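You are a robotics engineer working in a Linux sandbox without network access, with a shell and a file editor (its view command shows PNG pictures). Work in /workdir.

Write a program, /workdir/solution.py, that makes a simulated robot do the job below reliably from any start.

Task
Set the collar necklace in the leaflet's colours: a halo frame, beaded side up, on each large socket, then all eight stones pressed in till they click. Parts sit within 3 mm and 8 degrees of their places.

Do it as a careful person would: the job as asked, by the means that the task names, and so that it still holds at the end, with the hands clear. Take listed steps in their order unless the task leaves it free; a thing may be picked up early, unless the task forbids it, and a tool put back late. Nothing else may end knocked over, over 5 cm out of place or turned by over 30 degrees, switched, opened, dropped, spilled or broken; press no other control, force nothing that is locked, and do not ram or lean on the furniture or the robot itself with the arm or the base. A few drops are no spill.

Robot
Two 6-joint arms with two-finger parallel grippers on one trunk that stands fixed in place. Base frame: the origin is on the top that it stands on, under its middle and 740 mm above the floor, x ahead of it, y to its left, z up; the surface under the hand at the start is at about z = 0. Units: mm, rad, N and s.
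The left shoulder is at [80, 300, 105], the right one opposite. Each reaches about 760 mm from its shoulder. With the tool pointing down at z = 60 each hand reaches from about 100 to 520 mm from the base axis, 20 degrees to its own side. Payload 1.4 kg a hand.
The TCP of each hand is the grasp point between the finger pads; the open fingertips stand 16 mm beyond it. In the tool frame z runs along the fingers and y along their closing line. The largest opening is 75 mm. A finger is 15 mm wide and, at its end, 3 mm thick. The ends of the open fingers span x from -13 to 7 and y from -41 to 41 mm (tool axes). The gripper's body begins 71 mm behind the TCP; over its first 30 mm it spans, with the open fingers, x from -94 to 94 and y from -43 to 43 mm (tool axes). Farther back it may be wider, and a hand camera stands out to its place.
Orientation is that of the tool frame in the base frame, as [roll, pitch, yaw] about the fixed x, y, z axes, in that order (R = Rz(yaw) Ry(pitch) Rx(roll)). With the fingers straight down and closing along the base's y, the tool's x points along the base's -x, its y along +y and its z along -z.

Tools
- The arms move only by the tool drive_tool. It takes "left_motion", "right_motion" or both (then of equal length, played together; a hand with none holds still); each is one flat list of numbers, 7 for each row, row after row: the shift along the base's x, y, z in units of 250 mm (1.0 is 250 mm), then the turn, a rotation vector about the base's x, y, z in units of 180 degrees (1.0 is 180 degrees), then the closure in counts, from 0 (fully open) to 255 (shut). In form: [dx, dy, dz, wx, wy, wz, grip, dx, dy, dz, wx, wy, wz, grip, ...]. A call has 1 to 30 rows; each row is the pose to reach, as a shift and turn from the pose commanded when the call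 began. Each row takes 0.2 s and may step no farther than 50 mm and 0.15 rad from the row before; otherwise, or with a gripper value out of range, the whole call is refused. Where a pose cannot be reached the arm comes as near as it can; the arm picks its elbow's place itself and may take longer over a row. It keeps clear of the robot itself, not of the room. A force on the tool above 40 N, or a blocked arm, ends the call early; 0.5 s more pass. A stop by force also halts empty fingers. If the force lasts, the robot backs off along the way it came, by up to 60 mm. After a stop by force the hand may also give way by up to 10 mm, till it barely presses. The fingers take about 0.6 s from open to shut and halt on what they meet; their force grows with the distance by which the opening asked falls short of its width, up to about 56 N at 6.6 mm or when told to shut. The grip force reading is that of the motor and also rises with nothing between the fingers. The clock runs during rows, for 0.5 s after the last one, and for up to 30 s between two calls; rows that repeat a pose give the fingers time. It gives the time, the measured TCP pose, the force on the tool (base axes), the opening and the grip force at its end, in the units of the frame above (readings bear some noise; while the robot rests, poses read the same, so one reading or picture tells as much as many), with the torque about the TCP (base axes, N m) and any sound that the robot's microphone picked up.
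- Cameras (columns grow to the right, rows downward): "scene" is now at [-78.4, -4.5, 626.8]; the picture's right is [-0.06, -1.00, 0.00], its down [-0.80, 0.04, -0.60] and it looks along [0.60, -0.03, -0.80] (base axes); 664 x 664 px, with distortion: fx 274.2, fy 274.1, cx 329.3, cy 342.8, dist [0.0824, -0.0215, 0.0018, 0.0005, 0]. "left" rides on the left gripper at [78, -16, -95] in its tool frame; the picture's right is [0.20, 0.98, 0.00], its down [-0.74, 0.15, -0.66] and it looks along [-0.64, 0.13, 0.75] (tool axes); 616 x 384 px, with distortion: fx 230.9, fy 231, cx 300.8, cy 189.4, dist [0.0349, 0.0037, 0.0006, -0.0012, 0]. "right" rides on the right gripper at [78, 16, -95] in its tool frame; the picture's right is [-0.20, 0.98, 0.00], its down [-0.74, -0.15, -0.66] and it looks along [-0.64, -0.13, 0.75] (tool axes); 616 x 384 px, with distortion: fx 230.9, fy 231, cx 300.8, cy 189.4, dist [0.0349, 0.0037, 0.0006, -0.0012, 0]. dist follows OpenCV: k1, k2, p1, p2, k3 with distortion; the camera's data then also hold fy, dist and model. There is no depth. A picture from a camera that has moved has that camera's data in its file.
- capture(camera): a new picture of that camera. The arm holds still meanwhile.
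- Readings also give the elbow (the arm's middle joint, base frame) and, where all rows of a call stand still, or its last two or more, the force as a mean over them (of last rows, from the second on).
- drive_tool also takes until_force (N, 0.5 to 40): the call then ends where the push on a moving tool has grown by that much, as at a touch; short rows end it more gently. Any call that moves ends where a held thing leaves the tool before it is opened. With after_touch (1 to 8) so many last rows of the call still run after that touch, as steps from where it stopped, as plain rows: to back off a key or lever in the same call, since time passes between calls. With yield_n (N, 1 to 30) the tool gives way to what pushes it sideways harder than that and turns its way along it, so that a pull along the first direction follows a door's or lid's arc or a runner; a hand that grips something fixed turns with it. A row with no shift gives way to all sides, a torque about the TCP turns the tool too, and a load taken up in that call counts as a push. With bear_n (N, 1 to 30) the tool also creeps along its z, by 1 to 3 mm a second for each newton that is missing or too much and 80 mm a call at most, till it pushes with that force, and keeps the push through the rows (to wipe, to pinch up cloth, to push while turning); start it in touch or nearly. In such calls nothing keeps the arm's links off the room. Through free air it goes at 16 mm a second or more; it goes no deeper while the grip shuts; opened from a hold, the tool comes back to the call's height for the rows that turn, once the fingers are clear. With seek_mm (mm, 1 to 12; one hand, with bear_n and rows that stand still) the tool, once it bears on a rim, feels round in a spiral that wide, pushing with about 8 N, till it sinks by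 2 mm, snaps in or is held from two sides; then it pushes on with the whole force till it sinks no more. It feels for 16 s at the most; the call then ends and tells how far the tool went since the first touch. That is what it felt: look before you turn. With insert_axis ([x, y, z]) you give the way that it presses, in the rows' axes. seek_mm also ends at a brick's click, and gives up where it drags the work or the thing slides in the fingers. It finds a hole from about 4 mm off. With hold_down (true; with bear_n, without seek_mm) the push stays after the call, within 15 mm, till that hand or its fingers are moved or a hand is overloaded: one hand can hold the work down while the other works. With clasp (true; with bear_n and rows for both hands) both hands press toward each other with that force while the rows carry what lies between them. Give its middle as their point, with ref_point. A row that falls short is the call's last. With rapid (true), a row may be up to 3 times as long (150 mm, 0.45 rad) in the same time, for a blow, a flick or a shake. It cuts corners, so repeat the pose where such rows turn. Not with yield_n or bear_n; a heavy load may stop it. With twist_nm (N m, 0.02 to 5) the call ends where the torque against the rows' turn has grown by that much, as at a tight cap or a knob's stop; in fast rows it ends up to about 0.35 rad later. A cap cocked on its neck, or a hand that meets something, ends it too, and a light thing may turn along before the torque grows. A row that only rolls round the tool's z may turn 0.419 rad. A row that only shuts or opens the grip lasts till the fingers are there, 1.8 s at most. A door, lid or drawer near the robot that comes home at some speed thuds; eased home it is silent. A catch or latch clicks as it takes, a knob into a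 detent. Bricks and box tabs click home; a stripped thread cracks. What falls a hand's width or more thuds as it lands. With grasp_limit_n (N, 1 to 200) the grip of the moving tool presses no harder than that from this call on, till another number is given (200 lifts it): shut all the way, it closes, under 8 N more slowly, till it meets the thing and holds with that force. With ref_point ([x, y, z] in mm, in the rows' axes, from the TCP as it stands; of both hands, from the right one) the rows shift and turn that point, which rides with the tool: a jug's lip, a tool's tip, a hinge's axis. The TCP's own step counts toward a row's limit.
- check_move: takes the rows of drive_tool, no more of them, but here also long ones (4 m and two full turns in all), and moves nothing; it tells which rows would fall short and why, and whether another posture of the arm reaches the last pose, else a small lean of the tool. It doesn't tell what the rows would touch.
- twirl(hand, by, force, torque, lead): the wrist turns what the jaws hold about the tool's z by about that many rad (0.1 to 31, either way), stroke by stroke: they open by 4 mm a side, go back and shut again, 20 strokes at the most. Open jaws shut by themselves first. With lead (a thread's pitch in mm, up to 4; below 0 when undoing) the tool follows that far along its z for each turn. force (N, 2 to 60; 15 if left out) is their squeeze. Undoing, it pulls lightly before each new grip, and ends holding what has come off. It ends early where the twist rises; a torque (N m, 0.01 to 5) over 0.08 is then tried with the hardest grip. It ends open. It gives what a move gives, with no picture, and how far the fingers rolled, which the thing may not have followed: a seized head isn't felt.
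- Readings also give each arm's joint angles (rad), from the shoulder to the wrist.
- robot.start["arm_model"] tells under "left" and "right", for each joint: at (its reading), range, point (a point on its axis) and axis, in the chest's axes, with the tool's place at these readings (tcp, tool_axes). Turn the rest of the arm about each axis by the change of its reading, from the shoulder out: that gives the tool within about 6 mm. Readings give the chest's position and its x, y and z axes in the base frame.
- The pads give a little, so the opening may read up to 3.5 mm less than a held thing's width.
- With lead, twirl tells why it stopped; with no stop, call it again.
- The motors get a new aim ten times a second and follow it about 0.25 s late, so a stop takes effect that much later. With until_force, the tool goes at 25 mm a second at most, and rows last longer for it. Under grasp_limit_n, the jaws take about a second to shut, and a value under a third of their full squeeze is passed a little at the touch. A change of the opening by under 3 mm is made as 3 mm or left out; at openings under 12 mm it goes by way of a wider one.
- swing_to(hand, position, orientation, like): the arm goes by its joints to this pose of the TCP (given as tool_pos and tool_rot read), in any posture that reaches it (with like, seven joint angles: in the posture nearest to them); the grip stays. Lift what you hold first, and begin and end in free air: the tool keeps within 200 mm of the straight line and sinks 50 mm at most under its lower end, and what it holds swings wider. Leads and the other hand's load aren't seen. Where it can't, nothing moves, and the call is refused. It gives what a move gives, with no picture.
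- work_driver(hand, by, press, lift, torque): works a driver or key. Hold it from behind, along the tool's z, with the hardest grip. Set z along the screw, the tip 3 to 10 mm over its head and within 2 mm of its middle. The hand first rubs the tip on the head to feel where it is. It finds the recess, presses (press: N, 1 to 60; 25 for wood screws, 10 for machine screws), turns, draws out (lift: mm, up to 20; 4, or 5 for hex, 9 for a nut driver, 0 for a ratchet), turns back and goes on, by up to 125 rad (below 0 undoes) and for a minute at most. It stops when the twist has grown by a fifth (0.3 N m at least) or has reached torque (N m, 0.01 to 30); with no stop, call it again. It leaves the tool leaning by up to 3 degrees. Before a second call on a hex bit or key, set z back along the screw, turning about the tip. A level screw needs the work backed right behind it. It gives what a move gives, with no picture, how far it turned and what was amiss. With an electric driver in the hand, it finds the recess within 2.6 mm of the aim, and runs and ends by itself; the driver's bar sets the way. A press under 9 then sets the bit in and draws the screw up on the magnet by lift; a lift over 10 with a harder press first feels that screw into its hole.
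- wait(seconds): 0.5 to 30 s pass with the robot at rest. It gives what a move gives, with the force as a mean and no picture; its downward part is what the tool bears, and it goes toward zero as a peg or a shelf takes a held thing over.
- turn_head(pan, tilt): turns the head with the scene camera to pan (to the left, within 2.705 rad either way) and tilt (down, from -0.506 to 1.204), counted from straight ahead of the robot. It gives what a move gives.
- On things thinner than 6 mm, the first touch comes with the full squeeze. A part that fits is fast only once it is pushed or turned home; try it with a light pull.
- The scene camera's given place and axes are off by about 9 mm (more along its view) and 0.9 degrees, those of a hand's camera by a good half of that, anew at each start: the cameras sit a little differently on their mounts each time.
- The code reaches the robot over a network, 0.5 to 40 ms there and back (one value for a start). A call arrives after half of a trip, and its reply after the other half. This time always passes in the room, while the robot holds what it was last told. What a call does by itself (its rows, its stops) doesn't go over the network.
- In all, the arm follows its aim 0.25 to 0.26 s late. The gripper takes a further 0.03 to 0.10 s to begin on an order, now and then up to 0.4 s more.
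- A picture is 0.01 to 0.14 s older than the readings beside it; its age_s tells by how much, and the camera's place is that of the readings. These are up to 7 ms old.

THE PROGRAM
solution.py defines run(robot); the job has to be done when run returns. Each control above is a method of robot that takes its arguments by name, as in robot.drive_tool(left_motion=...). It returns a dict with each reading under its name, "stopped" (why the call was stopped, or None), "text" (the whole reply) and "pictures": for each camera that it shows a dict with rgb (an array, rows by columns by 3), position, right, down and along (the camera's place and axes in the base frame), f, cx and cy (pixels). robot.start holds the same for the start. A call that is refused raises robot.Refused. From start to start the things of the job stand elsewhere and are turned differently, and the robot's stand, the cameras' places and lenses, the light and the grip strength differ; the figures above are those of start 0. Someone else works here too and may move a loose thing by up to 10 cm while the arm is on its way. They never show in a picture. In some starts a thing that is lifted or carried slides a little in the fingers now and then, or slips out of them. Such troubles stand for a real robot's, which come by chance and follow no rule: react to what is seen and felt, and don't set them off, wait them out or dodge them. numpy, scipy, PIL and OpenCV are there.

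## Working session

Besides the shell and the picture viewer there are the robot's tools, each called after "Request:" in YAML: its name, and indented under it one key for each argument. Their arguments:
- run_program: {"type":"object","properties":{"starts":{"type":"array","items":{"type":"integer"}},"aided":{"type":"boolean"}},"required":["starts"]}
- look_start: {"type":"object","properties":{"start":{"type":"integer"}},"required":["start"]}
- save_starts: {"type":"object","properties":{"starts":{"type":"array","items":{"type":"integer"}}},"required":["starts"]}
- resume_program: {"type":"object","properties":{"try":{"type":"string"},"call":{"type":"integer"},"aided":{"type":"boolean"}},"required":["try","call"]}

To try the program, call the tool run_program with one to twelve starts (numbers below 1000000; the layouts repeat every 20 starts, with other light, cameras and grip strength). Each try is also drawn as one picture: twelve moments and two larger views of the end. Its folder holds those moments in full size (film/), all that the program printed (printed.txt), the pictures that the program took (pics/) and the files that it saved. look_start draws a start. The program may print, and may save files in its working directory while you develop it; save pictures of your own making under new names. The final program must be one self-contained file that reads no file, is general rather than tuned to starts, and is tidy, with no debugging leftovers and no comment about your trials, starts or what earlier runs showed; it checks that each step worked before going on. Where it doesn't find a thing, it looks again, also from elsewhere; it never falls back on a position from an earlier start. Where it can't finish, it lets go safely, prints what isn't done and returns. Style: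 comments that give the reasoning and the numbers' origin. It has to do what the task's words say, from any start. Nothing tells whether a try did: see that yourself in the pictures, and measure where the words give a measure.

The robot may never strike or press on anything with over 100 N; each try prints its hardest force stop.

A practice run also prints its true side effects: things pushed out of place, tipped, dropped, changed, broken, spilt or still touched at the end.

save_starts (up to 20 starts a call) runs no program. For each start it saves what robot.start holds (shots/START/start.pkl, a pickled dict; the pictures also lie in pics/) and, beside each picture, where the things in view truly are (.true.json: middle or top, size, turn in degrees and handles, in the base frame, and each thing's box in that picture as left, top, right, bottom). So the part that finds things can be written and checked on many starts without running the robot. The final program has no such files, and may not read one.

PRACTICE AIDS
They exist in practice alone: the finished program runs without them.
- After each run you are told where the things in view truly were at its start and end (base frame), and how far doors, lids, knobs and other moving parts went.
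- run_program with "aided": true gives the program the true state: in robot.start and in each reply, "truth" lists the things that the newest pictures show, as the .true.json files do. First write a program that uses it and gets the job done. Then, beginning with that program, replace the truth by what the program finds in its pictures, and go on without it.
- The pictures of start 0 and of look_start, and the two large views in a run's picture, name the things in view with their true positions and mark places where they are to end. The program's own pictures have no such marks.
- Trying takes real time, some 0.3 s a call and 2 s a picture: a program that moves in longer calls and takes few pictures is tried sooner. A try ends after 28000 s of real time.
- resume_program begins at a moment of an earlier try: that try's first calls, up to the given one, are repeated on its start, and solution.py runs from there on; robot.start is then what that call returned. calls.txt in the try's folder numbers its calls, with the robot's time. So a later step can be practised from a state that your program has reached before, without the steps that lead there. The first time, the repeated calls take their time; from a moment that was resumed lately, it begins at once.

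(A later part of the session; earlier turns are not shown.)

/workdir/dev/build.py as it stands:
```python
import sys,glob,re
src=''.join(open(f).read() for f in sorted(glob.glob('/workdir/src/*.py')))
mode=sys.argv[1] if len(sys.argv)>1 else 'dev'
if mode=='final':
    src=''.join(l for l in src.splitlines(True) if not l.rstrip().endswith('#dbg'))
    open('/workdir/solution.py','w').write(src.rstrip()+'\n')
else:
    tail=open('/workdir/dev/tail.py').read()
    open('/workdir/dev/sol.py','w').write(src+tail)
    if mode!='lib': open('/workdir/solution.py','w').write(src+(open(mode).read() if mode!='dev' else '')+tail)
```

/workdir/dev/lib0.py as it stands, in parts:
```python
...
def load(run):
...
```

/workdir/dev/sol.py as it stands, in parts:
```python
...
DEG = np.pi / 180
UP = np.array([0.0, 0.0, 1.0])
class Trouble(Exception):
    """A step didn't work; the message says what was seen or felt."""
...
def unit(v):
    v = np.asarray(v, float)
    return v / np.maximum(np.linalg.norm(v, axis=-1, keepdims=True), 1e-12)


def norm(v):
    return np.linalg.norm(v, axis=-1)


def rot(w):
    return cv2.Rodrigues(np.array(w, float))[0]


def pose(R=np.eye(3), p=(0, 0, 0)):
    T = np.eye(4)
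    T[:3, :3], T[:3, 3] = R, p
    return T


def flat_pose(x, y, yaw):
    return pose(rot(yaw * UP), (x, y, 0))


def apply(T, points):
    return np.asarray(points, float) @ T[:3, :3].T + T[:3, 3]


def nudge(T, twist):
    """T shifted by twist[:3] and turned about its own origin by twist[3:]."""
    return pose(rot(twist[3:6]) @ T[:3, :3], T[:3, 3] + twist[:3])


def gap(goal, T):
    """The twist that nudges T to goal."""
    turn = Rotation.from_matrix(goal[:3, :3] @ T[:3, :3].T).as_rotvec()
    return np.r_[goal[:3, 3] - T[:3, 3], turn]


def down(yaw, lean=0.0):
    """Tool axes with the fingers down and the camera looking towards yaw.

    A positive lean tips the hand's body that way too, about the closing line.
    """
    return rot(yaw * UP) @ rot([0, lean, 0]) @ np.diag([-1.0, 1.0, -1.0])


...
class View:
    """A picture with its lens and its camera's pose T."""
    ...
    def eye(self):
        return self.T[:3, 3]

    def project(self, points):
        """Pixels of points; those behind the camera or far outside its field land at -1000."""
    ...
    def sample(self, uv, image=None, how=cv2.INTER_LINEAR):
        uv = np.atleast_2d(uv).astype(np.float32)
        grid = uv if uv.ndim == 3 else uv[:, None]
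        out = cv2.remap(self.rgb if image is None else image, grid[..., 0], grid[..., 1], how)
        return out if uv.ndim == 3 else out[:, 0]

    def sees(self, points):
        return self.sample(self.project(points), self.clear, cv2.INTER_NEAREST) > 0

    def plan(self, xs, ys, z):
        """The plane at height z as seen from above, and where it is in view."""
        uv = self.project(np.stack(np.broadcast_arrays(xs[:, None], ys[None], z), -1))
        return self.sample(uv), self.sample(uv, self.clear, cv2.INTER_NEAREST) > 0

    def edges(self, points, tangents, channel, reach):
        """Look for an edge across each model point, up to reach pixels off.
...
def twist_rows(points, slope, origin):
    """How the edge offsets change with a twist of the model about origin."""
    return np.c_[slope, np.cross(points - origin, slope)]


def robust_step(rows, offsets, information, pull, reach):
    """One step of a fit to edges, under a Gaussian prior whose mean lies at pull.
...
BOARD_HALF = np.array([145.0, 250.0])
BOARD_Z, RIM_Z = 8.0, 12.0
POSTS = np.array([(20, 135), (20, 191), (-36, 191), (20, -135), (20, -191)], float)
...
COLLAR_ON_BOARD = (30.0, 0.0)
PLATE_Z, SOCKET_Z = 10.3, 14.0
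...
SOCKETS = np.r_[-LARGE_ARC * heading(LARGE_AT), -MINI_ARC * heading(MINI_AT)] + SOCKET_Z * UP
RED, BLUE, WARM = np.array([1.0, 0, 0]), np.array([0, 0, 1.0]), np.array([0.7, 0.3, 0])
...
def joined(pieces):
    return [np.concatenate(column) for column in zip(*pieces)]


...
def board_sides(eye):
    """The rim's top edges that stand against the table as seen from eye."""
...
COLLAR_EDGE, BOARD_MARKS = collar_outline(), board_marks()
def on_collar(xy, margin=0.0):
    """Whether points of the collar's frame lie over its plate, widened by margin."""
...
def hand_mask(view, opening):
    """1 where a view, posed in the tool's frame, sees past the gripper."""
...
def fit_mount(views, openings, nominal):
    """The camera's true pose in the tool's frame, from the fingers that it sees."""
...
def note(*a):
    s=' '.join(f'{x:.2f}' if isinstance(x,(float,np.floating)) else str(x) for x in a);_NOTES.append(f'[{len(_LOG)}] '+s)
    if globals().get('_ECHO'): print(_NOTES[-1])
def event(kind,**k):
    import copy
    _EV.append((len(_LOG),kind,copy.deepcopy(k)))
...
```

View /tmp/a.png

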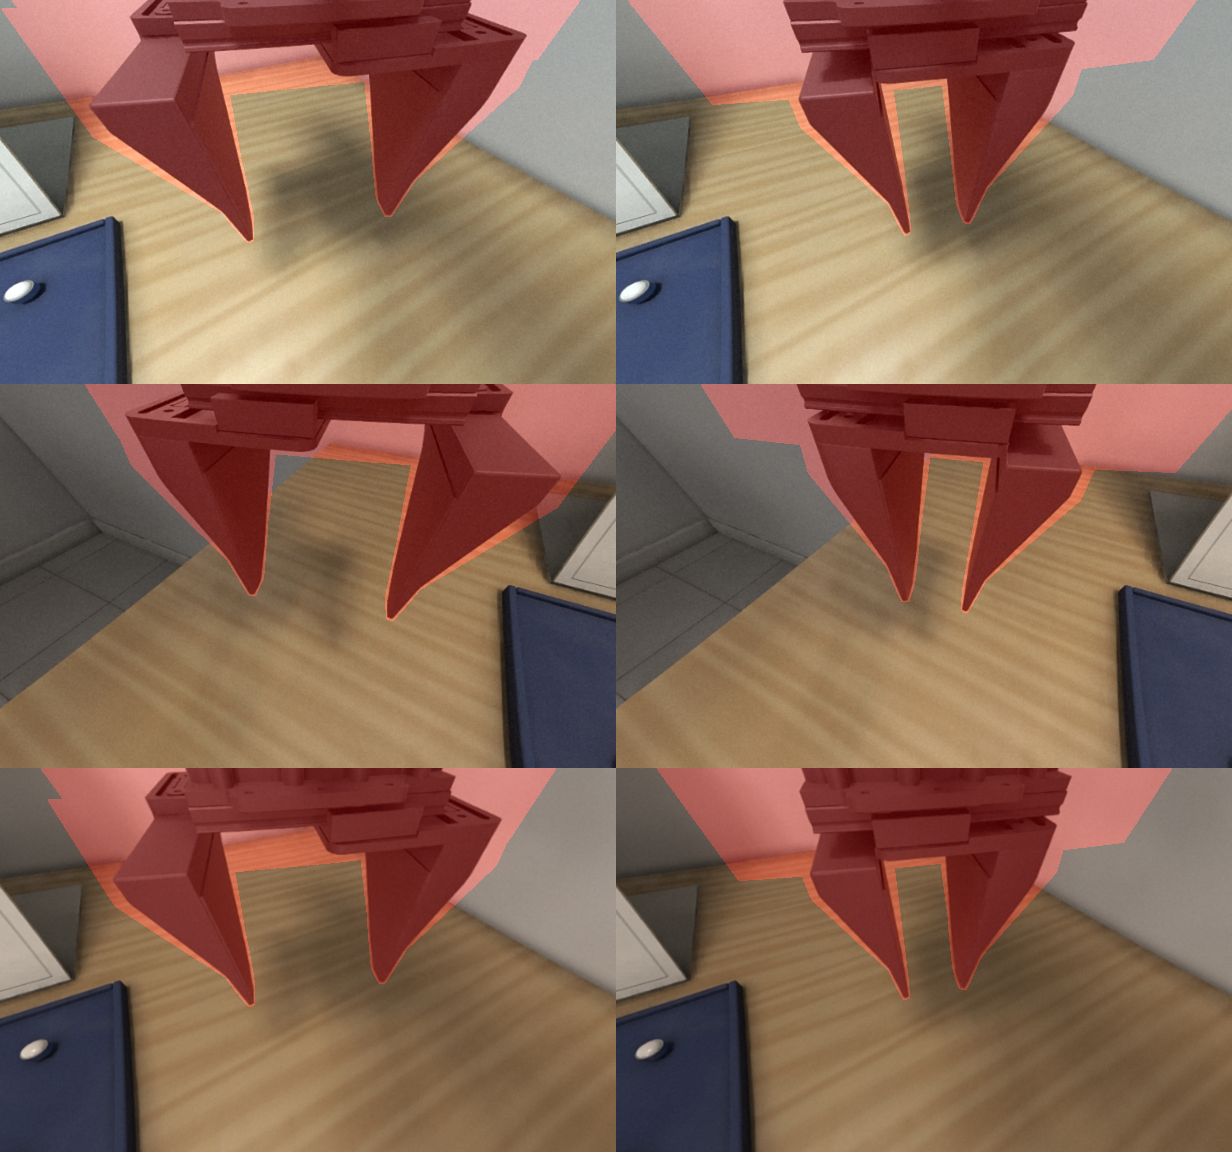

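```bash
cd /workdir; cat > src/30_arm.py <<'E'

# ---------------------------------------------------------------- the arms

JOINTS = [0, 1, 3, 4, 5, 6]          # the third of the seven readings is no joint
# Half widths of the joints' friction: a joint stays put till its order is that far ahead.
FRICTION = np.array([0.3, 1.1, 0.35, 0.35, 0.55, 0.4]) * DEG
STIFFNESS = np.array([80, 80, 80, 40, 10, 10]) * 1000.0    # N mm per rad, from pushes on the table
PLAY = 0.17 * DEG                    # half the play between a motor and its link

# What the readings don't tell about an arm, learnt from every picture of the board.
OFFSET, BASE, SLACK, SAG, WRIST, STRAY = (slice(0, 6), slice(6, 9), slice(9, 15), slice(15, 18),
                                          slice(18, 24), slice(24, 30))
DOUBT = np.r_[np.array([3, 2, 2, 2, 2, 2]) * DEG, 12, 12, 1.5, [0.08 * DEG] * 6, [0.3 * DEG] * 3,
              [0.7] * 3, [0.3 * DEG] * 3, [0.06 * DEG] * 6]


class Arm:
    """One arm. Its poses are those of the true tool in the board's frame."""

    def __init__(self, robot, side, board):
        self.robot, self.side = robot, side
        start = robot.start
        model = start["arm_model"][side]
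        chest = pose(np.transpose(start["chest axes"]), start["chest position"])
        self.zero = np.array(model["at"])[JOINTS]
        self.limits = np.array(model["range"])[JOINTS]
        self.axes = unit(np.array(model["axis"])[JOINTS] @ chest[:3, :3].T)
        self.pivots = apply(chest, np.array(model["point"])[JOINTS])
        self.home = chest @ pose(Rotation.from_matrix(np.transpose(model["tool_axes"])).as_matrix(), model["tcp"])
        self.to_board = np.linalg.inv(board)
        self.foot = apply(self.to_board, self.pivots[0]) * [1, 1, 0]

        self.state, self.spread = np.zeros(len(DOUBT)), np.diag(DOUBT ** 2)
        self.state[SLACK.start] = -PLAY
        self.friction = FRICTION.copy()
        self.slack, self.way = np.zeros(6), np.zeros(6)
        self.q, self.grip = self.zero, 0
        self.read(start)
        self.order = self.q.copy()       # the motors' aim, counted from the middle of their friction

        view = View(start["pictures"][side])
        self.mount = np.linalg.inv(self.chain(self.q)[0]) @ view.T
        self.mount, self.mount_edges = fit_mount([view], [self.opening], self.mount)

    # -- where it is

    def chain(self, q):
        """The tool's pose in the base frame by the arm model, its Jacobian and the joints' places."""
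        T, axes, pivots = np.eye(4), [], []
        for axis, pivot, angle in zip(self.axes, self.pivots, q - self.zero):
            axes.append(T[:3, :3] @ axis)
            pivots.append(apply(T, pivot))
            turn = rot(axis * angle)
            T = T @ pose(turn, pivot - turn @ pivot)
        T, axes, pivots = T @ self.home, np.array(axes), np.array(pivots)
        return T, np.r_[np.cross(axes, T[:3, 3] - pivots).T, axes.T], pivots

    def true(self, q, slack=None):
        """The tool's true pose at readings q, and its derivatives by the state and by q."""
        x, slack = self.state, self.slack if slack is None else slack
        T, _, pivots = self.chain(q)
        # The hand's weight bends the three pitch joints by its lever about each.
        hand = (T[:3, 3] + pivots[5]) / 2
        lever = np.cross(hand - pivots[1:4], -UP) @ rot((q[0] - self.zero[0]) * UP) @ self.axes[1] / 300
        T, J, _ = self.chain(q + x[OFFSET] + x[STRAY] + x[SLACK] * slack + np.r_[0, x[SAG] * lever, 0, 0])
        T = self.to_board @ T @ nudge(np.eye(4), x[WRIST])
        T[:3, 3] += x[BASE]
        J = np.kron(np.eye(2), self.to_board[:3, :3]) @ J
        H = np.c_[J, np.eye(6)[:, :3], J * slack, J[:, 1:4] * lever, np.kron(np.eye(2), T[:3, :3]), J]
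        return T, H, J

    @property
    def tool(self):
        return self.true(self.q)[0]

    def read(self, reply):
        """Take in a reply's readings. The pose is read more finely than the joints, so use both."""
        self.reply = reply
        self.opening = reply[self.side + "_grip_width"]
        q = np.array(reply[self.side + "_joint angles"])[JOINTS]
        T, J, _ = self.chain(q)
        told = pose(Rotation.from_euler("xyz", reply[self.side + "_tool_rot"]).as_matrix(),
                    reply[self.side + "_tool_pos"])
        weight = 1 / np.array([0.2, 0.2, 0.2, 0.001, 0.001, 0.001])
        A = J * weight[:, None]
        q = q + np.linalg.solve(A.T @ A + np.eye(6) / 0.001 ** 2, A.T @ (gap(told, T) * weight))
        moved, self.q = q - self.q, q
        self.slack = np.clip(self.slack + moved / PLAY, -1, 1)
        # The stray part of a joint's error is drawn anew as the joint moves.
        keep = np.ones(len(DOUBT))
        keep[STRAY] = 0.9 * np.exp(-np.abs(moved) / (2 * DEG))
        self.state *= keep
        self.spread = self.spread * np.outer(keep, keep) + np.diag((1 - keep ** 2) * DOUBT ** 2)

    def doubt(self):
        """Covariance of the tool's pose."""
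        H = self.true(self.q)[1]
        return H @ self.spread @ H.T

    def learn(self, seen, covariance):
        """Kalman update by a picture: the tool's pose and covariance after the fit to its edges."""
        before = self.state.copy()
        for _ in range(3):
            T, H, _ = self.true(self.q)
            prior = H @ self.spread @ H.T
            gain = self.spread @ H.T @ np.linalg.inv(prior)
            self.state = before + gain @ (gap(seen, T) + H @ (self.state - before))
        self.spread = self.spread - gain @ (prior - covariance) @ gain.T
        self.spread = (self.spread + self.spread.T) / 2

    def solve(self, goal, seed=None):
        """Joint readings that put the tool at goal, or None where they lie out of range."""
        if seed is None:
            # Start from the elbow-up posture, turned towards the goal and rolled to its yaw.
            aim = np.linalg.inv(self.to_board) @ goal
            to_wrist = apply(aim, (-44, 0, -165)) - self.pivots[0]
            bearing = np.arctan2(to_wrist[1], to_wrist[0])
            yaw = np.arctan2(-aim[0, 1], aim[1, 1])
            seed = np.r_[bearing, 0.55, 1.2, 1.4, np.pi / 2, (bearing - yaw + np.pi) % (2 * np.pi) - np.pi]
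        q = np.array(seed, float)
        for _ in range(25):
            T, _, J = self.true(q, np.clip(self.slack + (q - self.q) / PLAY, -1, 1))
            step = np.linalg.lstsq(J, gap(goal, T), rcond=None)[0]
            q += step * min(1, 0.5 / max(np.abs(step).max(), 1e-9))
            if np.abs(step).max() < 3e-4:
                return q if self.room(q) > 0 else None
        return None

    def room(self, q):
        """The least way from q to a joint's limit, less what friction takes."""
        return (np.minimum(q - self.limits[:, 0], self.limits[:, 1] - q) - FRICTION - 0.7 * DEG).min()

    def capture(self):
        view = View(self.robot.capture(camera=self.side)["pictures"][self.side])
        view.T = self.mount
        view.clear = hand_mask(view, self.opening)
        view.T = self.tool @ self.mount
        return view

    # -- moving

    def send(self, orders, opening=None, **options):
        """Send rows given as joint orders; gives the reply."""
        if opening is not None:
            self.grip = int(round(np.clip(255 * (1 - opening / 75), 0, 255)))
        origin, rows = self.chain(self.order)[0], []
        for order in orders:
            twist = gap(self.chain(order)[0], origin)
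            rows += [*map(float, twist[:3] / 250), *map(float, twist[3:] / np.pi), self.grip]
        reply = self.robot.drive_tool(**{self.side + "_motion": rows}, **options)
        self.order = np.array(orders[-1])
        self.read(reply)
        return reply

    def follow(self, path, opening=None, free=True, **options):
        """Take the joints along path, each order ahead of its joint by the friction."""
        path, first = np.array(path), self.q
        steps = np.diff(np.r_[[first], path], axis=0)
        moving = np.abs(path - first).max(0) > 0.03 * DEG
        way = np.sign(steps) * moving
        for i in range(1, len(way)):
            way[i] = np.where(np.abs(steps[i]) > 1e-5, way[i], way[i - 1])
        orders = list(path + way * self.friction)
        reply = self.send(orders + orders[-1:], opening, **options)
        event('follow',side=self.side,first=first,goal=path[-1],q=self.q,way=way[-1],last=self.way,fr=self.friction,free=free,n=len(path))  #dbg
        if free:
            self.settle(first, way[-1], path[-1], reply["stopped"] is None)
        return reply

    def settle(self, first, way, goal, whole):
        """After a move through free air, tell from the readings where the orders stand.

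        A joint that moved trails its order by just the friction, so no error can pile up, whatever
        a stop has done to the order. One that turned round shows how wide the friction is.
        """
        moved = np.abs(self.q - first) > 0.12 * DEG
        if whole:
            turned = (way * self.way < 0) & (np.abs(goal - first) > 0.1 * DEG)
            short = np.clip((goal - self.q) * way, -0.4 * DEG, 0.4 * DEG)
            self.friction = np.clip(self.friction + 0.12 * short * turned, 0.3 * FRICTION, 2 * FRICTION)
        way = np.where(way != 0, way, np.sign(self.q - first))
        lead = np.clip(self.order - self.q, -self.friction, self.friction)
        self.order = self.q + np.where(moved, way * self.friction * whole, lead)
        self.way = np.where(moved, way * whole, self.way)

    def line(self, goal, pace=25.0):
        """Joint path of a straight move to goal that starts and ends softly; None if out of reach."""
        end = self.solve(goal, self.q) if norm(gap(goal, self.tool)[3:]) < 0.3 else self.solve(goal)
        if end is None:
            return None
        here = self.tool
        length = max(norm(gap(goal, here)[:3]) / pace, norm(gap(goal, here)[3:]) / 0.075,
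                     np.abs(end - self.q).max() / 0.09)
        count = int(np.ceil(length)) + (length > 1)
        path = []
        for share in np.arange(1, count) / count:
            share = 0.6 * share + 0.4 * share * share * (3 - 2 * share)
            # The joints' even way gives the turn, so the wrist never rolls through its limit.
            even = self.q + share * (end - self.q)
            T = self.true(even)[0]
            T[:3, 3] = here[:3, 3] + share * (goal[:3, 3] - here[:3, 3])
            q = self.solve(T, even)
            path.append(even if q is None else q)
        return path + [end]

    def move(self, goal, opening=None, pace=25.0):
        path = self.line(goal, pace)
        if path is None:
            raise Trouble(f"the {self.side} hand can't reach {np.round(goal[:3, 3])}")
        for i in range(0, len(path), 29):
            reply = self.follow(path[i:i + 29], opening)
            if reply["stopped"]:
                raise Trouble(f"the {self.side} hand was stopped: {reply['stopped']}")

E
cat > src/40_locate.py <<'E'

# ------------------------------------------------- finding board and collar

def best_match(image, valid, shape, xs, ys, half, yaws):
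    """Place and yaw at which shape(points), a pattern of plus and minus, fits a plan best."""
    pitch = xs[1] - xs[0]
    count = int(half / pitch)
    span = np.arange(-count, count + 1) * pitch
    grid = np.stack(np.broadcast_arrays(span[:, None], span[None], 0.0), -1)
    best = (-np.inf,)
    for yaw in yaws:
        pattern = shape(grid @ rot(yaw * UP)).astype(np.float32)
        score = cv2.filter2D((image * valid).astype(np.float32), -1, pattern / np.abs(pattern).sum(),
                             borderType=cv2.BORDER_CONSTANT)
        i, j = np.unravel_index(score.argmax(), score.shape)
        best = max(best, (score[i, j], xs[i], ys[j], yaw))
    return np.array(best[1:]), best[0]


def contrast(level, valid, width):
    """The logarithm of level over its mean round about, which takes out light and shade."""
    level, valid = np.log(level + 12), valid.astype(np.float32)
    mean = cv2.GaussianBlur(level * valid, (0, 0), width) / (cv2.GaussianBlur(valid, (0, 0), width) + 1e-3)
    return np.clip(level - mean, -0.5, 0.5)


def match_collar(view, middle, within, yaws):
    xs, ys = (c + np.arange(-within - 135, within + 135, 1.5) for c in middle[:2])
    colours, valid = view.plan(xs, ys, PLATE_Z)

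    def shape(points):
        plate = on_collar(points)
        border = on_collar(points, 7) & ~plate
        edge = plate & ~on_collar(points, -7)
        return edge / edge.sum() - border / border.sum()

    return best_match(contrast(colours[..., 0], valid, 8), valid, shape, xs, ys, 138, yaws)


def match_board(view):
    """The board's place in the base frame: a blue oblong that its table frames in warm colours."""
    xs, ys = np.arange(-50, 800, 4.0), np.arange(-750, 750, 4.0)
    colours, valid = view.plan(xs, ys, RIM_Z)
    blue = (colours[..., 2] - colours[..., 0]) / (colours[..., 2] + colours[..., 0] + 20)

    def shape(points):
        beyond = (np.abs(points[..., :2]) - BOARD_HALF).max(-1)
        return (np.abs(beyond) < 24) * -np.sign(beyond)

    return best_match(np.clip(blue, -0.15, 0.15), valid, shape, xs, ys, 320, np.arange(-30, 31, 2) * DEG)


def track(view, carrier, covariance, collar, collar_doubt, reaches, start=None):
    """Fit a view's pose and the collar's place to the edges of board and collar.

    carrier is the pose that the camera rides on and covariance that pose's; collar is (x, y, yaw)
    with its doubt. Gives both anew, the carrier's covariance, and for the board and the collar
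    how many edge points fit and how many should have been seen.
    """
    mount = np.linalg.inv(carrier) @ view.T
    information = np.zeros((9, 9))
    information[:6, :6], information[6:, 6:] = np.linalg.inv(covariance), np.diag(np.power(collar_doubt, -2.0))
    T, place = start or (carrier, collar)
    for reach in reaches:
        view.T = T @ mount
        lying = flat_pose(*place)
        loose = apply(lying, COLLAR_EDGE[0]), COLLAR_EDGE[1] @ lying[:3, :3].T
        points, tangents, channels = joined([(*loose, np.tile(RED, (len(loose[0]), 1))),
                                             BOARD_MARKS, board_sides(view.eye)])
        of_collar = np.arange(len(points)) < len(loose[0])
        offset, slope, step = view.edges(points, tangents, channels, reach)
        rows = np.c_[-twist_rows(points, slope, T[:3, 3]),
                     twist_rows(points, slope, lying[:3, 3])[:, [0, 1, 5]] * of_collar[:, None]]
        twist, total, rest = robust_step(rows, offset, information, np.r_[gap(carrier, T), collar - place], reach)
        T, place = nudge(T, twist), place + twist[6:]
    view.T = T @ mount
    fits, shown = (step > 0) & (np.abs(rest) < 0.6), view.sees(points)
    counts = [((fits & group).sum(), (shown & group).sum()) for group in (~of_collar, of_collar)]
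    return T, place, np.linalg.inv(total)[:6, :6], counts

E
python3 dev/build.py lib; cat > /tmp/t.py <<'E'
import sys;sys.path.insert(0,'/workdir/dev')
from sol import *
import pickle,json,time
for s in range(20):
    st=pickle.load(open(f'/workdir/shots/{s}/start.pkl','rb'));t=time.time()
    v=View(st['pictures']['scene']);b,sc=match_board(v)
    B=[t for t in json.load(open(f'/workdir/shots/{s}/pics/000_scene.true.json'))['things'] if 'board' in t['name']][0]['centre']
    v.T=np.linalg.inv(flat_pose(*b))@v.T
    c,sc2=match_collar(v,(0,0),100,np.arange(-30,31,5)*DEG)
    T,c2,cov,n=track(v,v.T,np.diag(np.r_[10,10,10,[DEG]*3]**2),c,(5,5,3*DEG),(5,4,3,2,1.5))
    print(s,b[:2]-B[:2],b[2]/DEG,round(sc,3),c[:2],c[2]/DEG,round(sc2,3),c2[:2],round(c2[2]/DEG,1),np.ravel(n),round(time.time()-t,1))
E
python3 /tmp/t.py
```

```text
0 [-19. -12.] -2.0 0.099 [33.5  0.5] 0.0 0.234 [30.47 -0.16] 0.0 [296 310 299 300] 0.3
1 [-1.  6.] 0.0 0.113 [32.   3.5] 0.0 0.195 [30.26  0.07] 0.1 [287 310 295 300] 0.3
2 [-5. 12.] 0.0 0.125 [33.5  0.5] 0.0 0.297 [30.24 -0.03] 0.0 [308 310 290 300] 0.3
3 [ 3. -8.] 0.0 0.125 [32.   0.5] 0.0 0.269 [30.36  0.  ] -0.0 [298 310 290 300] 0.3
4 [-11.   4.] 0.0 0.127 [35. -1.] 0.0 0.283 [30.46 -0.05] -0.0 [304 310 286 300] 0.3
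5 [-1.  2.] -2.0 0.123 [33.5 -2.5] 0.0 0.275 [30.39 -0.12] -0.0 [300 310 300 300] 0.3
6 [ 3. 12.] 2.0 0.132 [33.5 -1. ] 0.0 0.234 [30.43  0.1 ] 0.0 [296 310 292 300] 0.3
7 [-3.  0.] 0.0 0.122 [30.5 -1. ] 0.0 0.279 [30.3   0.08] 0.0 [302 310 294 300] 0.3
8 [15.  2.] 0.0 0.095 [30.5 -2.5] 0.0 0.196 [30.52 -0.09] 0.0 [305 310 300 300] 0.3
9 [ 3. -6.] 0.0 0.127 [33.5 -1. ] 0.0 0.237 [30.55 -0.15] -0.0 [282 310 300 300] 0.3
10 [9. 4.] 0.0 0.128 [30.5  0.5] 0.0 0.245 [30.47 -0.05] -0.0 [295 310 294 300] 0.3
11 [-37.  -6.] 2.0 0.091 [35.   6.5] 0.0 0.207 [30.71  0.37] 0.0 [290 310 297 300] 0.3
12 [-3.  2.] 0.0 0.133 [32.   0.5] 0.0 0.27 [30.29 -0.04] 0.0 [302 310 284 300] 0.3
13 [-15.  -4.] -2.0 0.102 [35. -1.] 0.0 0.22 [30.22 -0.02] 0.1 [307 310 291 300] 0.3
14 [-15.  -4.] -2.0 0.087 [35.  5.] 0.0 0.209 [30.49  0.08] 0.0 [247 310 287 300] 0.3
15 [ 11. -10.] -2.0 0.095 [32.   0.5] 0.0 0.198 [30.72  0.09] 0.2 [289 310 297 300] 0.3
16 [-1. -2.] 0.0 0.129 [33.5  0.5] 0.0 0.258 [30.52 -0.19] -0.0 [298 310 300 300] 0.3
17 [-1. -4.] 0.0 0.095 [35.   3.5] 0.0 0.24 [30.2  -0.02] 0.1 [292 310 296 300] 0.3
18 [ 3. 18.] 0.0 0.121 [32.  -2.5] 0.0 0.187 [30.48 -0.03] 0.1 [269 310 287 300] 0.3
19 [-9. 14.] 0.0 0.116 [32.  -2.5] 0.0 0.244 [30.36  0.14] 0.1 [284 310 294 300] 0.3
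```

```bash
cd /workdir; cat >> src/40_locate.py <<'E'

def find_board(picture):
    """From a scene picture: the board's pose in the base frame, the view in the board's frame, the collar."""
    view = View(picture)
    told = view.T
    view.T = np.linalg.inv(flat_pose(*match_board(view)[0])) @ told
    collar, _ = match_collar(view, COLLAR_ON_BOARD, 110, np.arange(-30, 31, 5) * DEG)
    covariance = np.diag(np.r_[15, 15, 15, [1.5 * DEG] * 3] ** 2)
    _, collar, _, counts = track(view, view.T, covariance, collar, (5, 5, 3 * DEG), (5, 4, 3, 2, 1.5))
    if min(fit / max(shown, 1) for fit, shown in counts) < 0.55:
        return None
    # The camera is better placed by the board than by its own data; those only say where the
    # board lies on the level table: the yaw, and the spot under the camera.
    turn = told[:3, :3] @ view.T[:3, :3].T
    yaw = np.arctan2(turn[1, 0] - turn[0, 1], turn[0, 0] + turn[1, 1])
    return flat_pose(*(told[:3, 3] - rot(yaw * UP) @ view.eye)[:2], yaw), view, collar


def locate(arm, view, collar, collar_doubt):
    """Place a hand's view by the board and the collar, and teach the arm what was learnt.

    Gives the collar's place, or None where the collar doesn't show as it should.
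    """
    carrier, covariance = arm.tool, arm.doubt()
    rough = np.sqrt(np.trace(covariance[:3, :3])) > 6
    start, reaches = None, (5, 3, 2, 1.5)
    if rough:
        # Too far off for edges: shift the arm till the collar lies where it is known to lie.
        found, _ = match_collar(view, collar, 70, collar[2] + np.arange(-9, 10, 3) * DEG)
        start = flat_pose(*collar) @ np.linalg.inv(flat_pose(*found)) @ carrier, collar
        reaches = (12, 10, 8, 6, 4, 3, 2, 1.5)
    T, place, after, counts = track(view, carrier, covariance, collar, collar_doubt, reaches, start)
    (board_fit, board_shown), (collar_fit, collar_shown) = counts
    if not rough and collar_shown > 60 and collar_fit < 0.45 * collar_shown:
        # The collar is loose and may have been moved: search for it afresh.
        view.T = carrier @ arm.mount
        found, _ = match_collar(view, collar, 110, collar[2] + np.arange(-60, 61, 4) * DEG)
        again = track(view, carrier, covariance, found, (4, 4, 4 * DEG), (8, 5, 3, 2, 1.5))
        note('collar search',collar_fit,collar_shown,found,again[3])  #dbg
        if again[3][1][0] > max(1.3 * collar_fit, 50):
            T, place, after, counts = again
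            (board_fit, board_shown), (collar_fit, collar_shown) = counts
    view.placed = board_fit + collar_fit > max(0.35 * (board_shown + collar_shown), 100 if rough else 20)
    event('locate',side=arm.side,gap=gap(T,carrier),counts=counts,place=place,placed=view.placed,T=T)  #dbg
    if view.placed:
        arm.learn(T, after)
    view.T = arm.tool @ arm.mount
    return place if view.placed and collar_fit > max(40, 0.4 * collar_shown) else None

E
python3 dev/build.py lib; cat > /tmp/t.py <<'E'
import sys;sys.path.insert(0,'/workdir/dev')
import sol
from sol import *
import pickle,json,time
E=[]
for s in range(20):
    st=pickle.load(open(f'/workdir/shots/{s}/start.pkl','rb'));t=time.time()
    b,v,c=find_board(st['pictures']['scene'])
    B=[t for t in json.load(open(f'/workdir/shots/{s}/pics/000_scene.true.json'))['things'] if 'board' in t['name']][0]['centre']
    E.append(np.r_[b[:2,3]-B[:2],b[1,0]/DEG])
print(np.std(E,0),np.abs(E).max(0))
class Rb: pass
sol._ECHO=1
for run in ('003_start0','004_start13','004_start8'):
    st,L=pickle.load(open(f'/workdir/runs/{run}/log.pkl','rb'));rb=Rb();rb.start=st
    b,v,collar=find_board(st['pictures']['scene']);A={h:Arm(rb,h,b) for h in('left','right')};G={'left':[],'right':[]}
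    for tag,r in L:
        if tag=='go':
            for a in A.values(): a.read(r)
        else:
            h=list(r['pictures'])[0]
            if h=='scene': continue
            rb.capture=lambda camera:r;t=time.time();v=A[h].capture();c=locate(A[h],v,collar,(1,1,DEG));e=sol._EV[-1][2]
            if c is not None: collar=c
            G[h].append(e['gap'])
            if len(G[h])<7 or c is None: print(run,h,e['gap'][:3],e['gap'][3:]/DEG,np.ravel(e['counts']),e['place'][:2],round(e['place'][2]/DEG,2),e['placed'],round(time.time()-t,2))
    for h in G:
        if G[h]: g=np.array(G[h][5:]);x=A[h].state;print('==',h,len(g),g[:,:3].std(0),g[:,3:].std(0)/DEG,'off',x[OFFSET]/DEG,'base',x[BASE],'slack',x[SLACK]/DEG,'sag',x[SAG]/DEG,'wrist',x[WRIST][:3],x[WRIST][3:]/DEG)
E
python3 /tmp/t.py
```

```text
[5.8  7.65 0.67] [18.31 17.19  1.39]
003_start0 right [-1.31 -2.77  1.15] [ 1.83 -0.02 -0.5 ] [204 208 270 277] [30.1  -0.15] -0.02 True 0.11
003_start0 right [ 0.42 -0.04  0.34] [ 0.06 -0.03  0.03] [172 178 241 249] [30.12 -0.05] -0.04 True 0.01
003_start0 right [ 0.38 -0.28  0.16] [-0.01 -0.07 -0.05] [145 151 222 228] [30.13  0.01] -0.01 True 0.01
003_start0 right [ 0.53 -1.29 -0.66] [ 0.06 -0.03 -0.15] [ 87  93 168 172] [30.13  0.02] -0.04 True 0.01
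003_start0 right [-0.16 -0.16 -0.2 ] [-0.02  0.05  0.01] [102 110 204 206] [30.11 -0.01] -0.05 True 0.01
003_start0 right [ 0.05 -0.07 -0.  ] [ 0.   -0.01 -0.  ] [102 108 184 187] [30.06 -0.02] -0.03 True 0.01
== right 10 [0.89 0.35 1.15] [0.16 0.2  0.11] off [-1.4   0.5  -0.57 -0.39 -1.71 -0.82] base [-6.29 -3.82 -0.81] slack [-0.14 -0.    0.03 -0.05 -0.01 -0.03] sag [-0.08 -0.11  0.67] wrist [-0.25  0.26 -1.15] [-0.19 -0.53 -0.03]
004_start13 right [ 3.69 -6.64  0.99] [-1.1  -0.56 -4.01] [107 109  72  74] [30.3   0.33] -0.07 True 0.11
004_start13 right [-5.15  0.2  -0.93] [-1.13 -0.25  0.11] [ 98 113 208 215] [30.34 -0.24] -0.11 True 0.11
004_start13 right [-2.55 -2.01 -1.28] [-0.51  0.29  0.04] [125 158 232 241] [30.07  0.18] -0.01 True 0.01
004_start13 right [-1.58 -1.94 -0.5 ] [-0.37  0.17  0.03] [158 176 210 221] [30.2   0.12] -0.07 True 0.01
004_start13 right [-0.42  0.34 -0.32] [-0.03 -0.06 -0.15] [169 181 228 242] [30.13  0.06] -0.01 True 0.01
004_start13 right [-0.1  -0.62  0.3 ] [-0.03  0.    0.03] [ 76  87 169 179] [30.04  0.21] -0.09 True 0.01
004_start13 left [10.23 -5.31  1.6 ] [ 0.82 -0.89 -3.45] [79 82 77 79] [30.38 -0.31] 0.13 True 0.11
004_start13 left [11.15  2.73 -2.89] [ 1.12 -0.45 -0.05] [164 178 197 211] [30.17 -0.12] 0.0 True 0.11
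004_start13 left [ 0.04 -0.26 -0.79] [ 0.22 -0.18 -0.  ] [169 174 227 238] [30.11 -0.  ] -0.03 True 0.01
004_start13 left [-0.51  1.47  0.04] [0.14 0.23 0.07] [ 89  97 146 147] [29.89 -0.11] -0.11 True 0.01
004_start13 left [ 0.87 -0.08 -0.13] [ 0.1  -0.43 -0.13] [194 204 222 232] [30.11  0.21] -0.02 True 0.01
004_start13 left [-0.21  0.55 -0.68] [ 0.14  0.19 -0.01] [123 136 230 243] [30.22 -0.11] 0.01 True 0.01
== left 50 [0.31 0.29 0.3 ] [0.07 0.06 0.04] off [ 0.52  0.36 -0.09 -0.42  1.52 -2.84] base [ 6.29 -8.4   1.49] slack [-0.16 -0.02  0.   -0.07 -0.11 -0.03] sag [-0.21 -0.27  0.48] wrist [-0.61 -0.2  -0.68] [ 0.08 -0.3   0.11]
== right 50 [0.33 0.34 0.46] [0.09 0.07 0.04] off [-0.42 -0.51  0.   -0.13  1.49  3.57] base [ 3.84 -4.56 -0.21] slack [-0.16 -0.02 -0.01 -0.04 -0.08 -0.05] sag [0.4  0.52 1.04] wrist [-0.46  0.31 -1.8 ] [ 0.05 -0.24  0.01]
004_start8 right [-3.85  4.98  1.11] [ 0.94  0.81 -0.42] [115 119 102 103] [30.11  0.38] -0.02 True 0.11
004_start8 right [-0.33  0.43 -1.43] [-0.66 -0.47  0.08] [ 75  80 163 180] [29.94 -0.01] 0.02 True 0.11
004_start8 right [-1.57 -0.71 -0.54] [-0.24 -0.06 -0.05] [150 159 223 226] [30.01  0.28] -0.04 True 0.01
004_start8 right [-0.17 -1.64 -0.38] [-0.41  0.25 -0.  ] [133 144 221 222] [30.25  0.11] 0.0 True 0.01
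004_start8 right [-0.23 -0.03 -0.63] [-0.05  0.09 -0.11] [136 151 252 256] [30.19 -0.02] -0.05 True 0.01
004_start8 right [-0.29 -0.47 -1.39] [-0.15  0.16  0.01] [ 47  61 136 152] [30.03  0.22] -0.07 True 0.01
004_start8 left [-96.36 -51.71  10.78] [-5.61  6.03  0.09] [  3  68  17 247] [30.54  0.56] -2.28 False 0.1
004_start8 left [-11.09  -2.94  -1.6 ] [-2.09 -1.7   0.52] [138 165 188 190] [30.   -0.09] 0.07 True 0.11
004_start8 left [-0.97 -0.23  0.27] [-0.23  0.1  -0.03] [154 175 214 218] [30.11 -0.05] -0.04 True 0.01
004_start8 left [-3.87 -1.01  2.35] [-0.21 -0.19  0.02] [ 77  81 169 175] [30.02  0.08] -0.09 True 0.01
004_start8 left [-0.19 -1.15 -0.34] [-0.08 -0.04  0.05] [257 271 230 230] [30.07 -0.1 ] -0.03 True 0.01
004_start8 left [0.16 0.39 0.01] [-0.01  0.12 -0.03] [ 70  77 181 199] [30.23 -0.02] 0.04 True 0.01
004_start8 left [ 0.58 -0.41  0.76] [-0.07 -0.16 -0.04] [110 118  11  11] [29.89  0.13] -0.06 True 0.01
[0] collar search 3 175 [11.43  7.82 -0.07] [(np.int64(6), np.int64(95)), (np.int64(18), np.int64(161))]
004_start8 left [ 0.2  -0.48  1.03] [-0.13 -0.12 -0.01] [  3  95   3 175] [30.12 -0.88] 0.02 False 0.39
[0] collar search 1 88 [-14.07  67.82   0.56] [(np.int64(59), np.int64(71)), (np.int64(113), np.int64(121))]
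[0] collar search 23 227 [-15.86  57.32   0.62] [(np.int64(8), np.int64(27)), (np.int64(236), np.int64(246))]
== left 50 [0.39 0.39 0.31] [0.06 0.07 0.05] off [-1.61  0.62 -0.32 -2.92 -0.43 -1.1 ] base [-29.35  -0.84   2.18] slack [-0.17 -0.02 -0.01 -0.03 -0.09 -0.04] sag [-0.41 -0.29  0.5 ] wrist [-0.13 -0.08 -0.87] [ 0.16 -0.14  0.04]
== right 50 [0.39 0.32 0.4 ] [0.08 0.07 0.03] off [ 0.54 -0.53 -0.59  1.32 -0.62  1.05] base [-0.23 -0.76 -2.41] slack [-0.15 -0.05 -0.02 -0.05 -0.09 -0.03] sag [0.43 0.58 0.99] wrist [-0.81  0.26 -0.74] [ 0.12 -0.09 -0.03]
```

```bash
cd /workdir; python3 - <<'E'
s=open('src/40_locate.py').read()
s=s.replace('''def best_match(image, valid, shape, xs, ys, half, yaws):
    """Place and yaw at which shape(points), a pattern of plus and minus, fits a plan best."""''','''def best_match(image, valid, shape, xs, ys, half, yaws, border=0):
    """Place and yaw at which shape(points), a pattern of plus and minus, fits a plan best.

    The pattern spans half to every side; its middle keeps border cells from the plan's ends.
    """''')
s=s.replace('''        i, j = np.unravel_index(score.argmax(), score.shape)
        best = max(best, (score[i, j], xs[i], ys[j], yaw))''','''        score = score[border:len(xs) - border, border:len(ys) - border]
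        i, j = np.unravel_index(score.argmax(), score.shape)
        best = max(best, (score[i, j], xs[i + border], ys[j + border], yaw))''')
s=s.replace("shape, xs, ys, 138, yaws)","shape, xs, ys, 138, yaws, border=90)")
s=s.replace("match_collar(view, collar, 70,","match_collar(view, collar, 50,")
open('src/40_locate.py','w').write(s)
E
python3 dev/build.py lib; cat > dev/old.py <<'E'
import sys;sys.path.insert(0,'/workdir/dev')
import sol,pickle,json,glob
from sol import *
class Rb: pass
def truth(s):
    T={}
    for f in glob.glob(f'/workdir/shots/{s%20}/pics/*.true.json'):
        for t in json.load(open(f))['things']: T[(t['name'],tuple(t['centre']))]=t
    B=np.r_[[t for t in T.values() if 'board' in t['name']][0]['centre'][:2],0]
    return [(t['name'],np.array(t['centre'])-B,t['tilt']) for t in T.values()]
def oldviews(run,lim=999):
    st,L=pickle.load(open(f'/workdir/runs/{run}/log.pkl','rb'));rb=Rb();rb.start=st;V=[]
    b,v,collar=find_board(st['pictures']['scene']);A={h:Arm(rb,h,b) for h in('left','right')}
    for tag,r in L:
        if tag=='go':
            for a in A.values(): a.read(r)
        else:
            h=list(r['pictures'])[0]
            if h=='scene': continue
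            rb.capture=lambda camera:r;v=A[h].capture();c=locate(A[h],v,collar,(1,1,DEG));v.side=h
            if c is not None: collar=c;V.append(v)
            if len(V)>=lim: break
    return V
E
cat > /tmp/t.py <<'E'
import sys;sys.path.insert(0,'/workdir/dev')
from old import *
from scipy.optimize import least_squares
def outline(c,a,eye,R,h,dz,n=24):
    v=unit(c-eye);u1=unit(np.cross(v,a));u2=np.cross(u1,v);t=np.arange(n)*2*np.pi/n
    d=np.outer(np.cos(t),u1)+np.outer(np.sin(t),u2);ax=d@a;r=d-np.outer(ax,a)
    p=(R*R*r+h*h*np.outer(ax,a))/np.sqrt(R*R*norm(r)**2+h*h*ax**2)[:,None]-dz*a
    p=np.where((p@a>0)[:,None],p,R*np.sqrt(1-(dz/h)**2)*unit(r))
    return c+p,np.cross(d,v)
for run,s,lim in (('003_start0',0,99),('004_start13',13,100),('004_start8',8,50)):
  V=oldviews(run,lim)
  for name,c0,tilt in truth(s):
    if 'snap' not in name or tilt>1: continue
    big='stone' in name;x=np.r_[c0+[0,0,2.3],0,0,8.8 if big else 5.5,4 if big else 3,0.]
    W=[v for v in V if v.sees(x[:3])[0] and norm(v.eye-x[:3])<200]
    if len(W)<5: continue
    col=np.median([v.sample(v.project(x[:3]+[[0,0,2]]))[0] for v in W],0)
    ch=unit(col-col.mean()) if 'white' not in name else np.array([.3,.4,.3])
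    for reach in (4,3,2,2):
        ax=lambda x:unit(np.r_[x[3:5],1]);M=[]
        for v in W:
            P,T=outline(x[:3],ax(x),v.eye,x[5],x[6],0);o,sl,st=v.edges(P,T,ch,reach);M.append((P,o,sl,st>0))
        f=lambda y:np.concatenate([(((outline(y[:3],ax(y),v.eye,y[5],y[6],0)[0]-P)*sl).sum(1)-o)[k] for v,(P,o,sl,k) in zip(W,M)]+[y[3:5]*1000,[y[7]]])
        r=least_squares(f,x,loss='cauchy',f_scale=.3);x=r.x
    print(name[:12],len(W),c0,x[:3],x[5:7],col,'res',np.median(np.abs(r.fun)).round(2),np.array([np.median([o[i] for _,o,_,k in M if k[i]] or [9]) for i in range(0,24,2)]).round(1))
E
python3 /tmp/t.py
```

```text
teal snap st 6 [-88.  94.  15.] [-87.92  94.13  16.86] [8.7 4.7] [ 38.17 161.8  149.55] res 0.18 [ 0.1 -0.2 -0.1 -0.2  0.8 -0.1  0.1 -0.2 -0.   0.2  0.   0.1]
teal snap st 5 [  86. -110.   15.] [  86.39 -109.99   16.79] [8.56 4.72] [ 30.96 150.71 144.13] res 0.27 [-0.2 -0.1  0.1  0.4  0.1 -0.3 -0.4 -0.2  0.   1.  -0.3 -0.1]
pink snap st 72 [-39. -76.  15.] [-38.89 -75.96  17.13] [8.85 3.78] [201.05  64.8  129.53] res 0.2 [-0.   0.1 -0.  -0.   0.1 -0.1 -0.  -0.1 -0.1  0.4 -0.  -0.1]
white mini s 67 [-93. -24.  14.] [-92.75 -24.03  16.19] [ 6.62 -0.82] [233.84 227.09 217.5 ] res 0.33 [ 0.1  0.  -0.2 -0.4 -0.4 -0.8  0.  -0.  -0.1 -0.1 -0.  -0. ]
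red mini sna 26 [-120.  132.   14.] [-120.05  132.17   16.79] [5.63 3.36] [218.31  40.67  51.97] res 0.21 [-0.   0.2  0.1 -0.1 -0.  -0.2  0.   0.2 -0.1  0.3 -0.3 -0.2]
red mini sna 33 [-104.  -25.   14.] [-103.94  -24.85   16.96] [5.55 3.41] [144.43  45.09  53.09] res 0.16 [-0.  -0.  -0.   0.   0.1 -0.1  0.1  0.1  0.1  0.1  0.1 -0.2]
```

```bash
cd /workdir; cat > dev/exp1.py <<'E'

TIP=np.array([-0.5,0,16.9])
def tool_at(p,R,point=TIP): return pose(R,np.array(p,float)-R@point)
class X:
    def __init__(s,robot):
        s.r=robot;s.board,s.scene,s.collar=find_board(robot.start['pictures']['scene']);s.arms={h:Arm(robot,h,s.board) for h in('left','right')}
    def look(s,a):
        v=a.capture();c=locate(a,v,s.collar,(1,1,DEG))
        if c is not None: s.collar=c
        return v
    def socket(s,k): return apply(flat_pose(*s.collar),SOCKETS[k])
    def calibrate(s,a):
        sg=np.sign(a.foot[1])
        for p,yaw in (((-20,60*sg,55),-.3*sg),((-60,0,45),-.9*sg),((0,100*sg,40),.2*sg)):
            a.move(tool_at(p,down(yaw)),opening=45);s.look(a)
    def reach(s,a,p,R,point=TIP,tol=.5,n=4,opening=None,look=True):
        for i in range(n):
            a.move(tool_at(p,R,point),opening=opening,pace=25)
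            if look: s.look(a)
            e=apply(a.tool,point)-p
            if np.abs(e).max()<tol: break
        note('reach',i+1,e)
    def fine(s,a,point,target,tol=.25,n=8):
        for i in range(n):
            v=s.look(a);T,_,J=a.true(a.q);P=apply(T,point);Jp=J[:3]+np.cross(J[3:].T,P-T[:3,3]).T
            e=target()-P;dq=np.zeros(6);dq[[1,3,4]]=np.linalg.solve(Jp[:,[1,3,4]],e);miss=Jp[:2,[3,4]]@dq[[3,4]]
            note('fine',i,miss,e[2])
            if norm(miss)<tol: break
            dq[1]=0;dq[[3,4]]*=np.abs(Jp[:2,[3,4]].T@miss/norm(Jp[:2,[3,4]].T))>.15
            a.follow([a.q+dq])
        return v
    def lower(s,a,point,dz,rows=3):
        T,_,J=a.true(a.q);P=apply(T,point);Jp=J[:3]+np.cross(J[3:].T,P-T[:3,3]).T;dq=np.zeros(6);dq[1]=-dz/Jp[2,1]
        r=a.follow([a.q+dq*(i+1)/rows for i in range(rows)],free=False);return r
def tell(tag,a,r,point):
    extra={k:v for k,v in r.items() if not any(w in k for w in('text','pictures','truth','chest','head','elbow','allow','joint','left_','right_','time'))}
    note(tag,apply(a.tool,point),'F',np.array(r[a.side+'_contact_force']),'w',a.opening,r[a.side+'_gripper_force'],extra)
def run(robot):
    x=X(robot);a=x.arms['right'];x.calibrate(a)
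    for post,k,off in ((POSTS[3],3,(0,0)),(POSTS[4],4,(1,0)),(POSTS[0],2,(0,1.5))):
        R=down(.3)
        a.move(tool_at(np.r_[apply(a.tool,TIP)[:2],38],a.tool[:3,:3]))
        x.reach(a,np.r_[post,38],R,tol=2,opening=38);x.reach(a,np.r_[post,22],R,tol=.8);x.reach(a,np.r_[post,14.2],R,tol=.7)
        r=a.send([a.order]*4,opening=0);tell('closed',a,r,TIP);x.look(a)
        held=apply(np.linalg.inv(a.tool),np.r_[post,15]);note('held',held)
        a.move(tool_at(np.r_[post,34],R,held),pace=8);x.look(a);tell('lifted',a,a.reply,held)
        x.reach(a,x.socket(k)+[0,0,20],R,held,tol=3);x.reach(a,x.socket(k)+[0,0,3],R,held,tol=1)
        x.fine(a,held,lambda:x.socket(k)+np.r_[off,0])
        for i in range(4):
            r=x.lower(a,held,3);x.look(a);tell('low',a,r,held);note(apply(a.tool,held)-x.socket(k),x.collar)
        a.follow([a.q]);r=a.send([a.order]*3,opening=36);x.look(a);tell('open',a,r,held)
        a.move(tool_at(apply(a.tool,TIP)+[0,0,25],R),pace=8);x.look(a)
E
python3 dev/build.py dev/exp1.py
```

```text
(no output)
```

Request:
run_program:
  starts: [7]

```text
start 7: the program ran to its end; ended at 78 s after 116 calls; force stops 0; side effects: none; picture: runs/007_start7/film.png
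truly, at the start (base frame, mm): gold halo frame middle [337.0, 133.0, 17.0], turned -90.0 degrees; black halo frame middle [337.0, 189.0, 17.0], turned -90.0 degrees; gold halo frame middle [337.0, -193.0, 17.0], turned -90.0 degrees; black halo frame middle [337.0, -137.0, 17.0], turned -90.0 degrees; gold halo frame middle [281.0, 189.0, 17.0], turned -90.0 degrees; teal snap stone middle [444.0, 22.0, 15.0], turned 51.0 degrees; pink snap stone middle [431.0, 117.0, 15.0], turned 57.0 degrees; purple snap stone middle [348.0, -65.0, 17.0], turned 49.0 degrees; pink snap stone middle [249.0, -68.0, 15.0], turned 131.0 degrees; teal snap stone middle [187.0, -17.0, 15.0], turned 64.0 degrees; white mini snap middle [189.0, 195.0, 14.0], turned 14.0 degrees; red mini snap middle [175.0, -68.0, 18.0], turned -178.0 degrees; white mini snap middle [415.0, -205.0, 14.0], turned -136.0 degrees; necklace project board middle [317.0, -2.0, 9.0], turned -90.0 degrees; collar necklace middle [313.0, -2.0, 11.0], turned -90.0 degrees; necklace leaflet middle [587.0, -2.0, 133.0], turned -90.0 degrees
truly, at the end (base frame, mm): gold halo frame middle [337.0, 133.0, 17.0], turned -90.0 degrees; black halo frame middle [337.0, 189.0, 17.0], turned -90.0 degrees; gold halo frame middle [298.0, -70.0, 12.0], turned -97.0 degrees; black halo frame middle [274.0, -39.0, 12.0], turned -95.0 degrees; gold halo frame middle [281.0, 189.0, 17.0], turned -90.0 degrees; teal snap stone middle [444.0, 22.0, 15.0], turned 51.0 degrees; pink snap stone middle [431.0, 117.0, 15.0], turned 57.0 degrees; purple snap stone middle [348.0, -65.0, 17.0], turned 49.0 degrees; pink snap stone middle [249.0, -68.0, 15.0], turned 131.0 degrees; teal snap stone middle [187.0, -17.0, 15.0], turned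 64.0 degrees; white mini snap middle [189.0, 195.0, 14.0], turned 14.0 degrees; red mini snap middle [175.0, -68.0, 18.0], turned -178.0 degrees; white mini snap middle [415.0, -205.0, 14.0], turned -136.0 degrees; collar necklace middle [313.0, -2.0, 11.0], turned -90.0 degrees; necklace project board middle [317.0, -2.0, 9.0], turned -90.0 degrees; necklace leaflet middle [587.0, -2.0, 133.0], turned -90.0 degrees
Traceback (most recent call last):
  File "solution.py", line 733, in run
    try: _run(_Spy(robot))
         ~~~~^^^^^^^^^^^^^
  File "solution.py", line 701, in run
    x.reach(a,np.r_[post,38],R,tol=2,opening=38);x.reach(a,np.r_[post,22],R,tol=.8);x.reach(a,np.r_[post,14.2],R,tol=.7)
    ~~~~~~~^^^^^^^^^^^^^^^^^^^^^^^^^^^^^^^^^^^^^
  File "solution.py", line 676, in reach
    a.move(tool_at(p,R,point),opening=opening,pace=25)
    ~~~~~~^^^^^^^^^^^^^^^^^^^^^^^^^^^^^^^^^^^^^^^^^^^^
  File "solution.py", line 520, in move
    raise Trouble(f"the {self.side} hand can't reach {np.round(goal[:3, 3])}")
<run_path>.Trouble: the right hand can't reach [ 20. 135.  55.]

calls 116 real s 85 cpu 3
```

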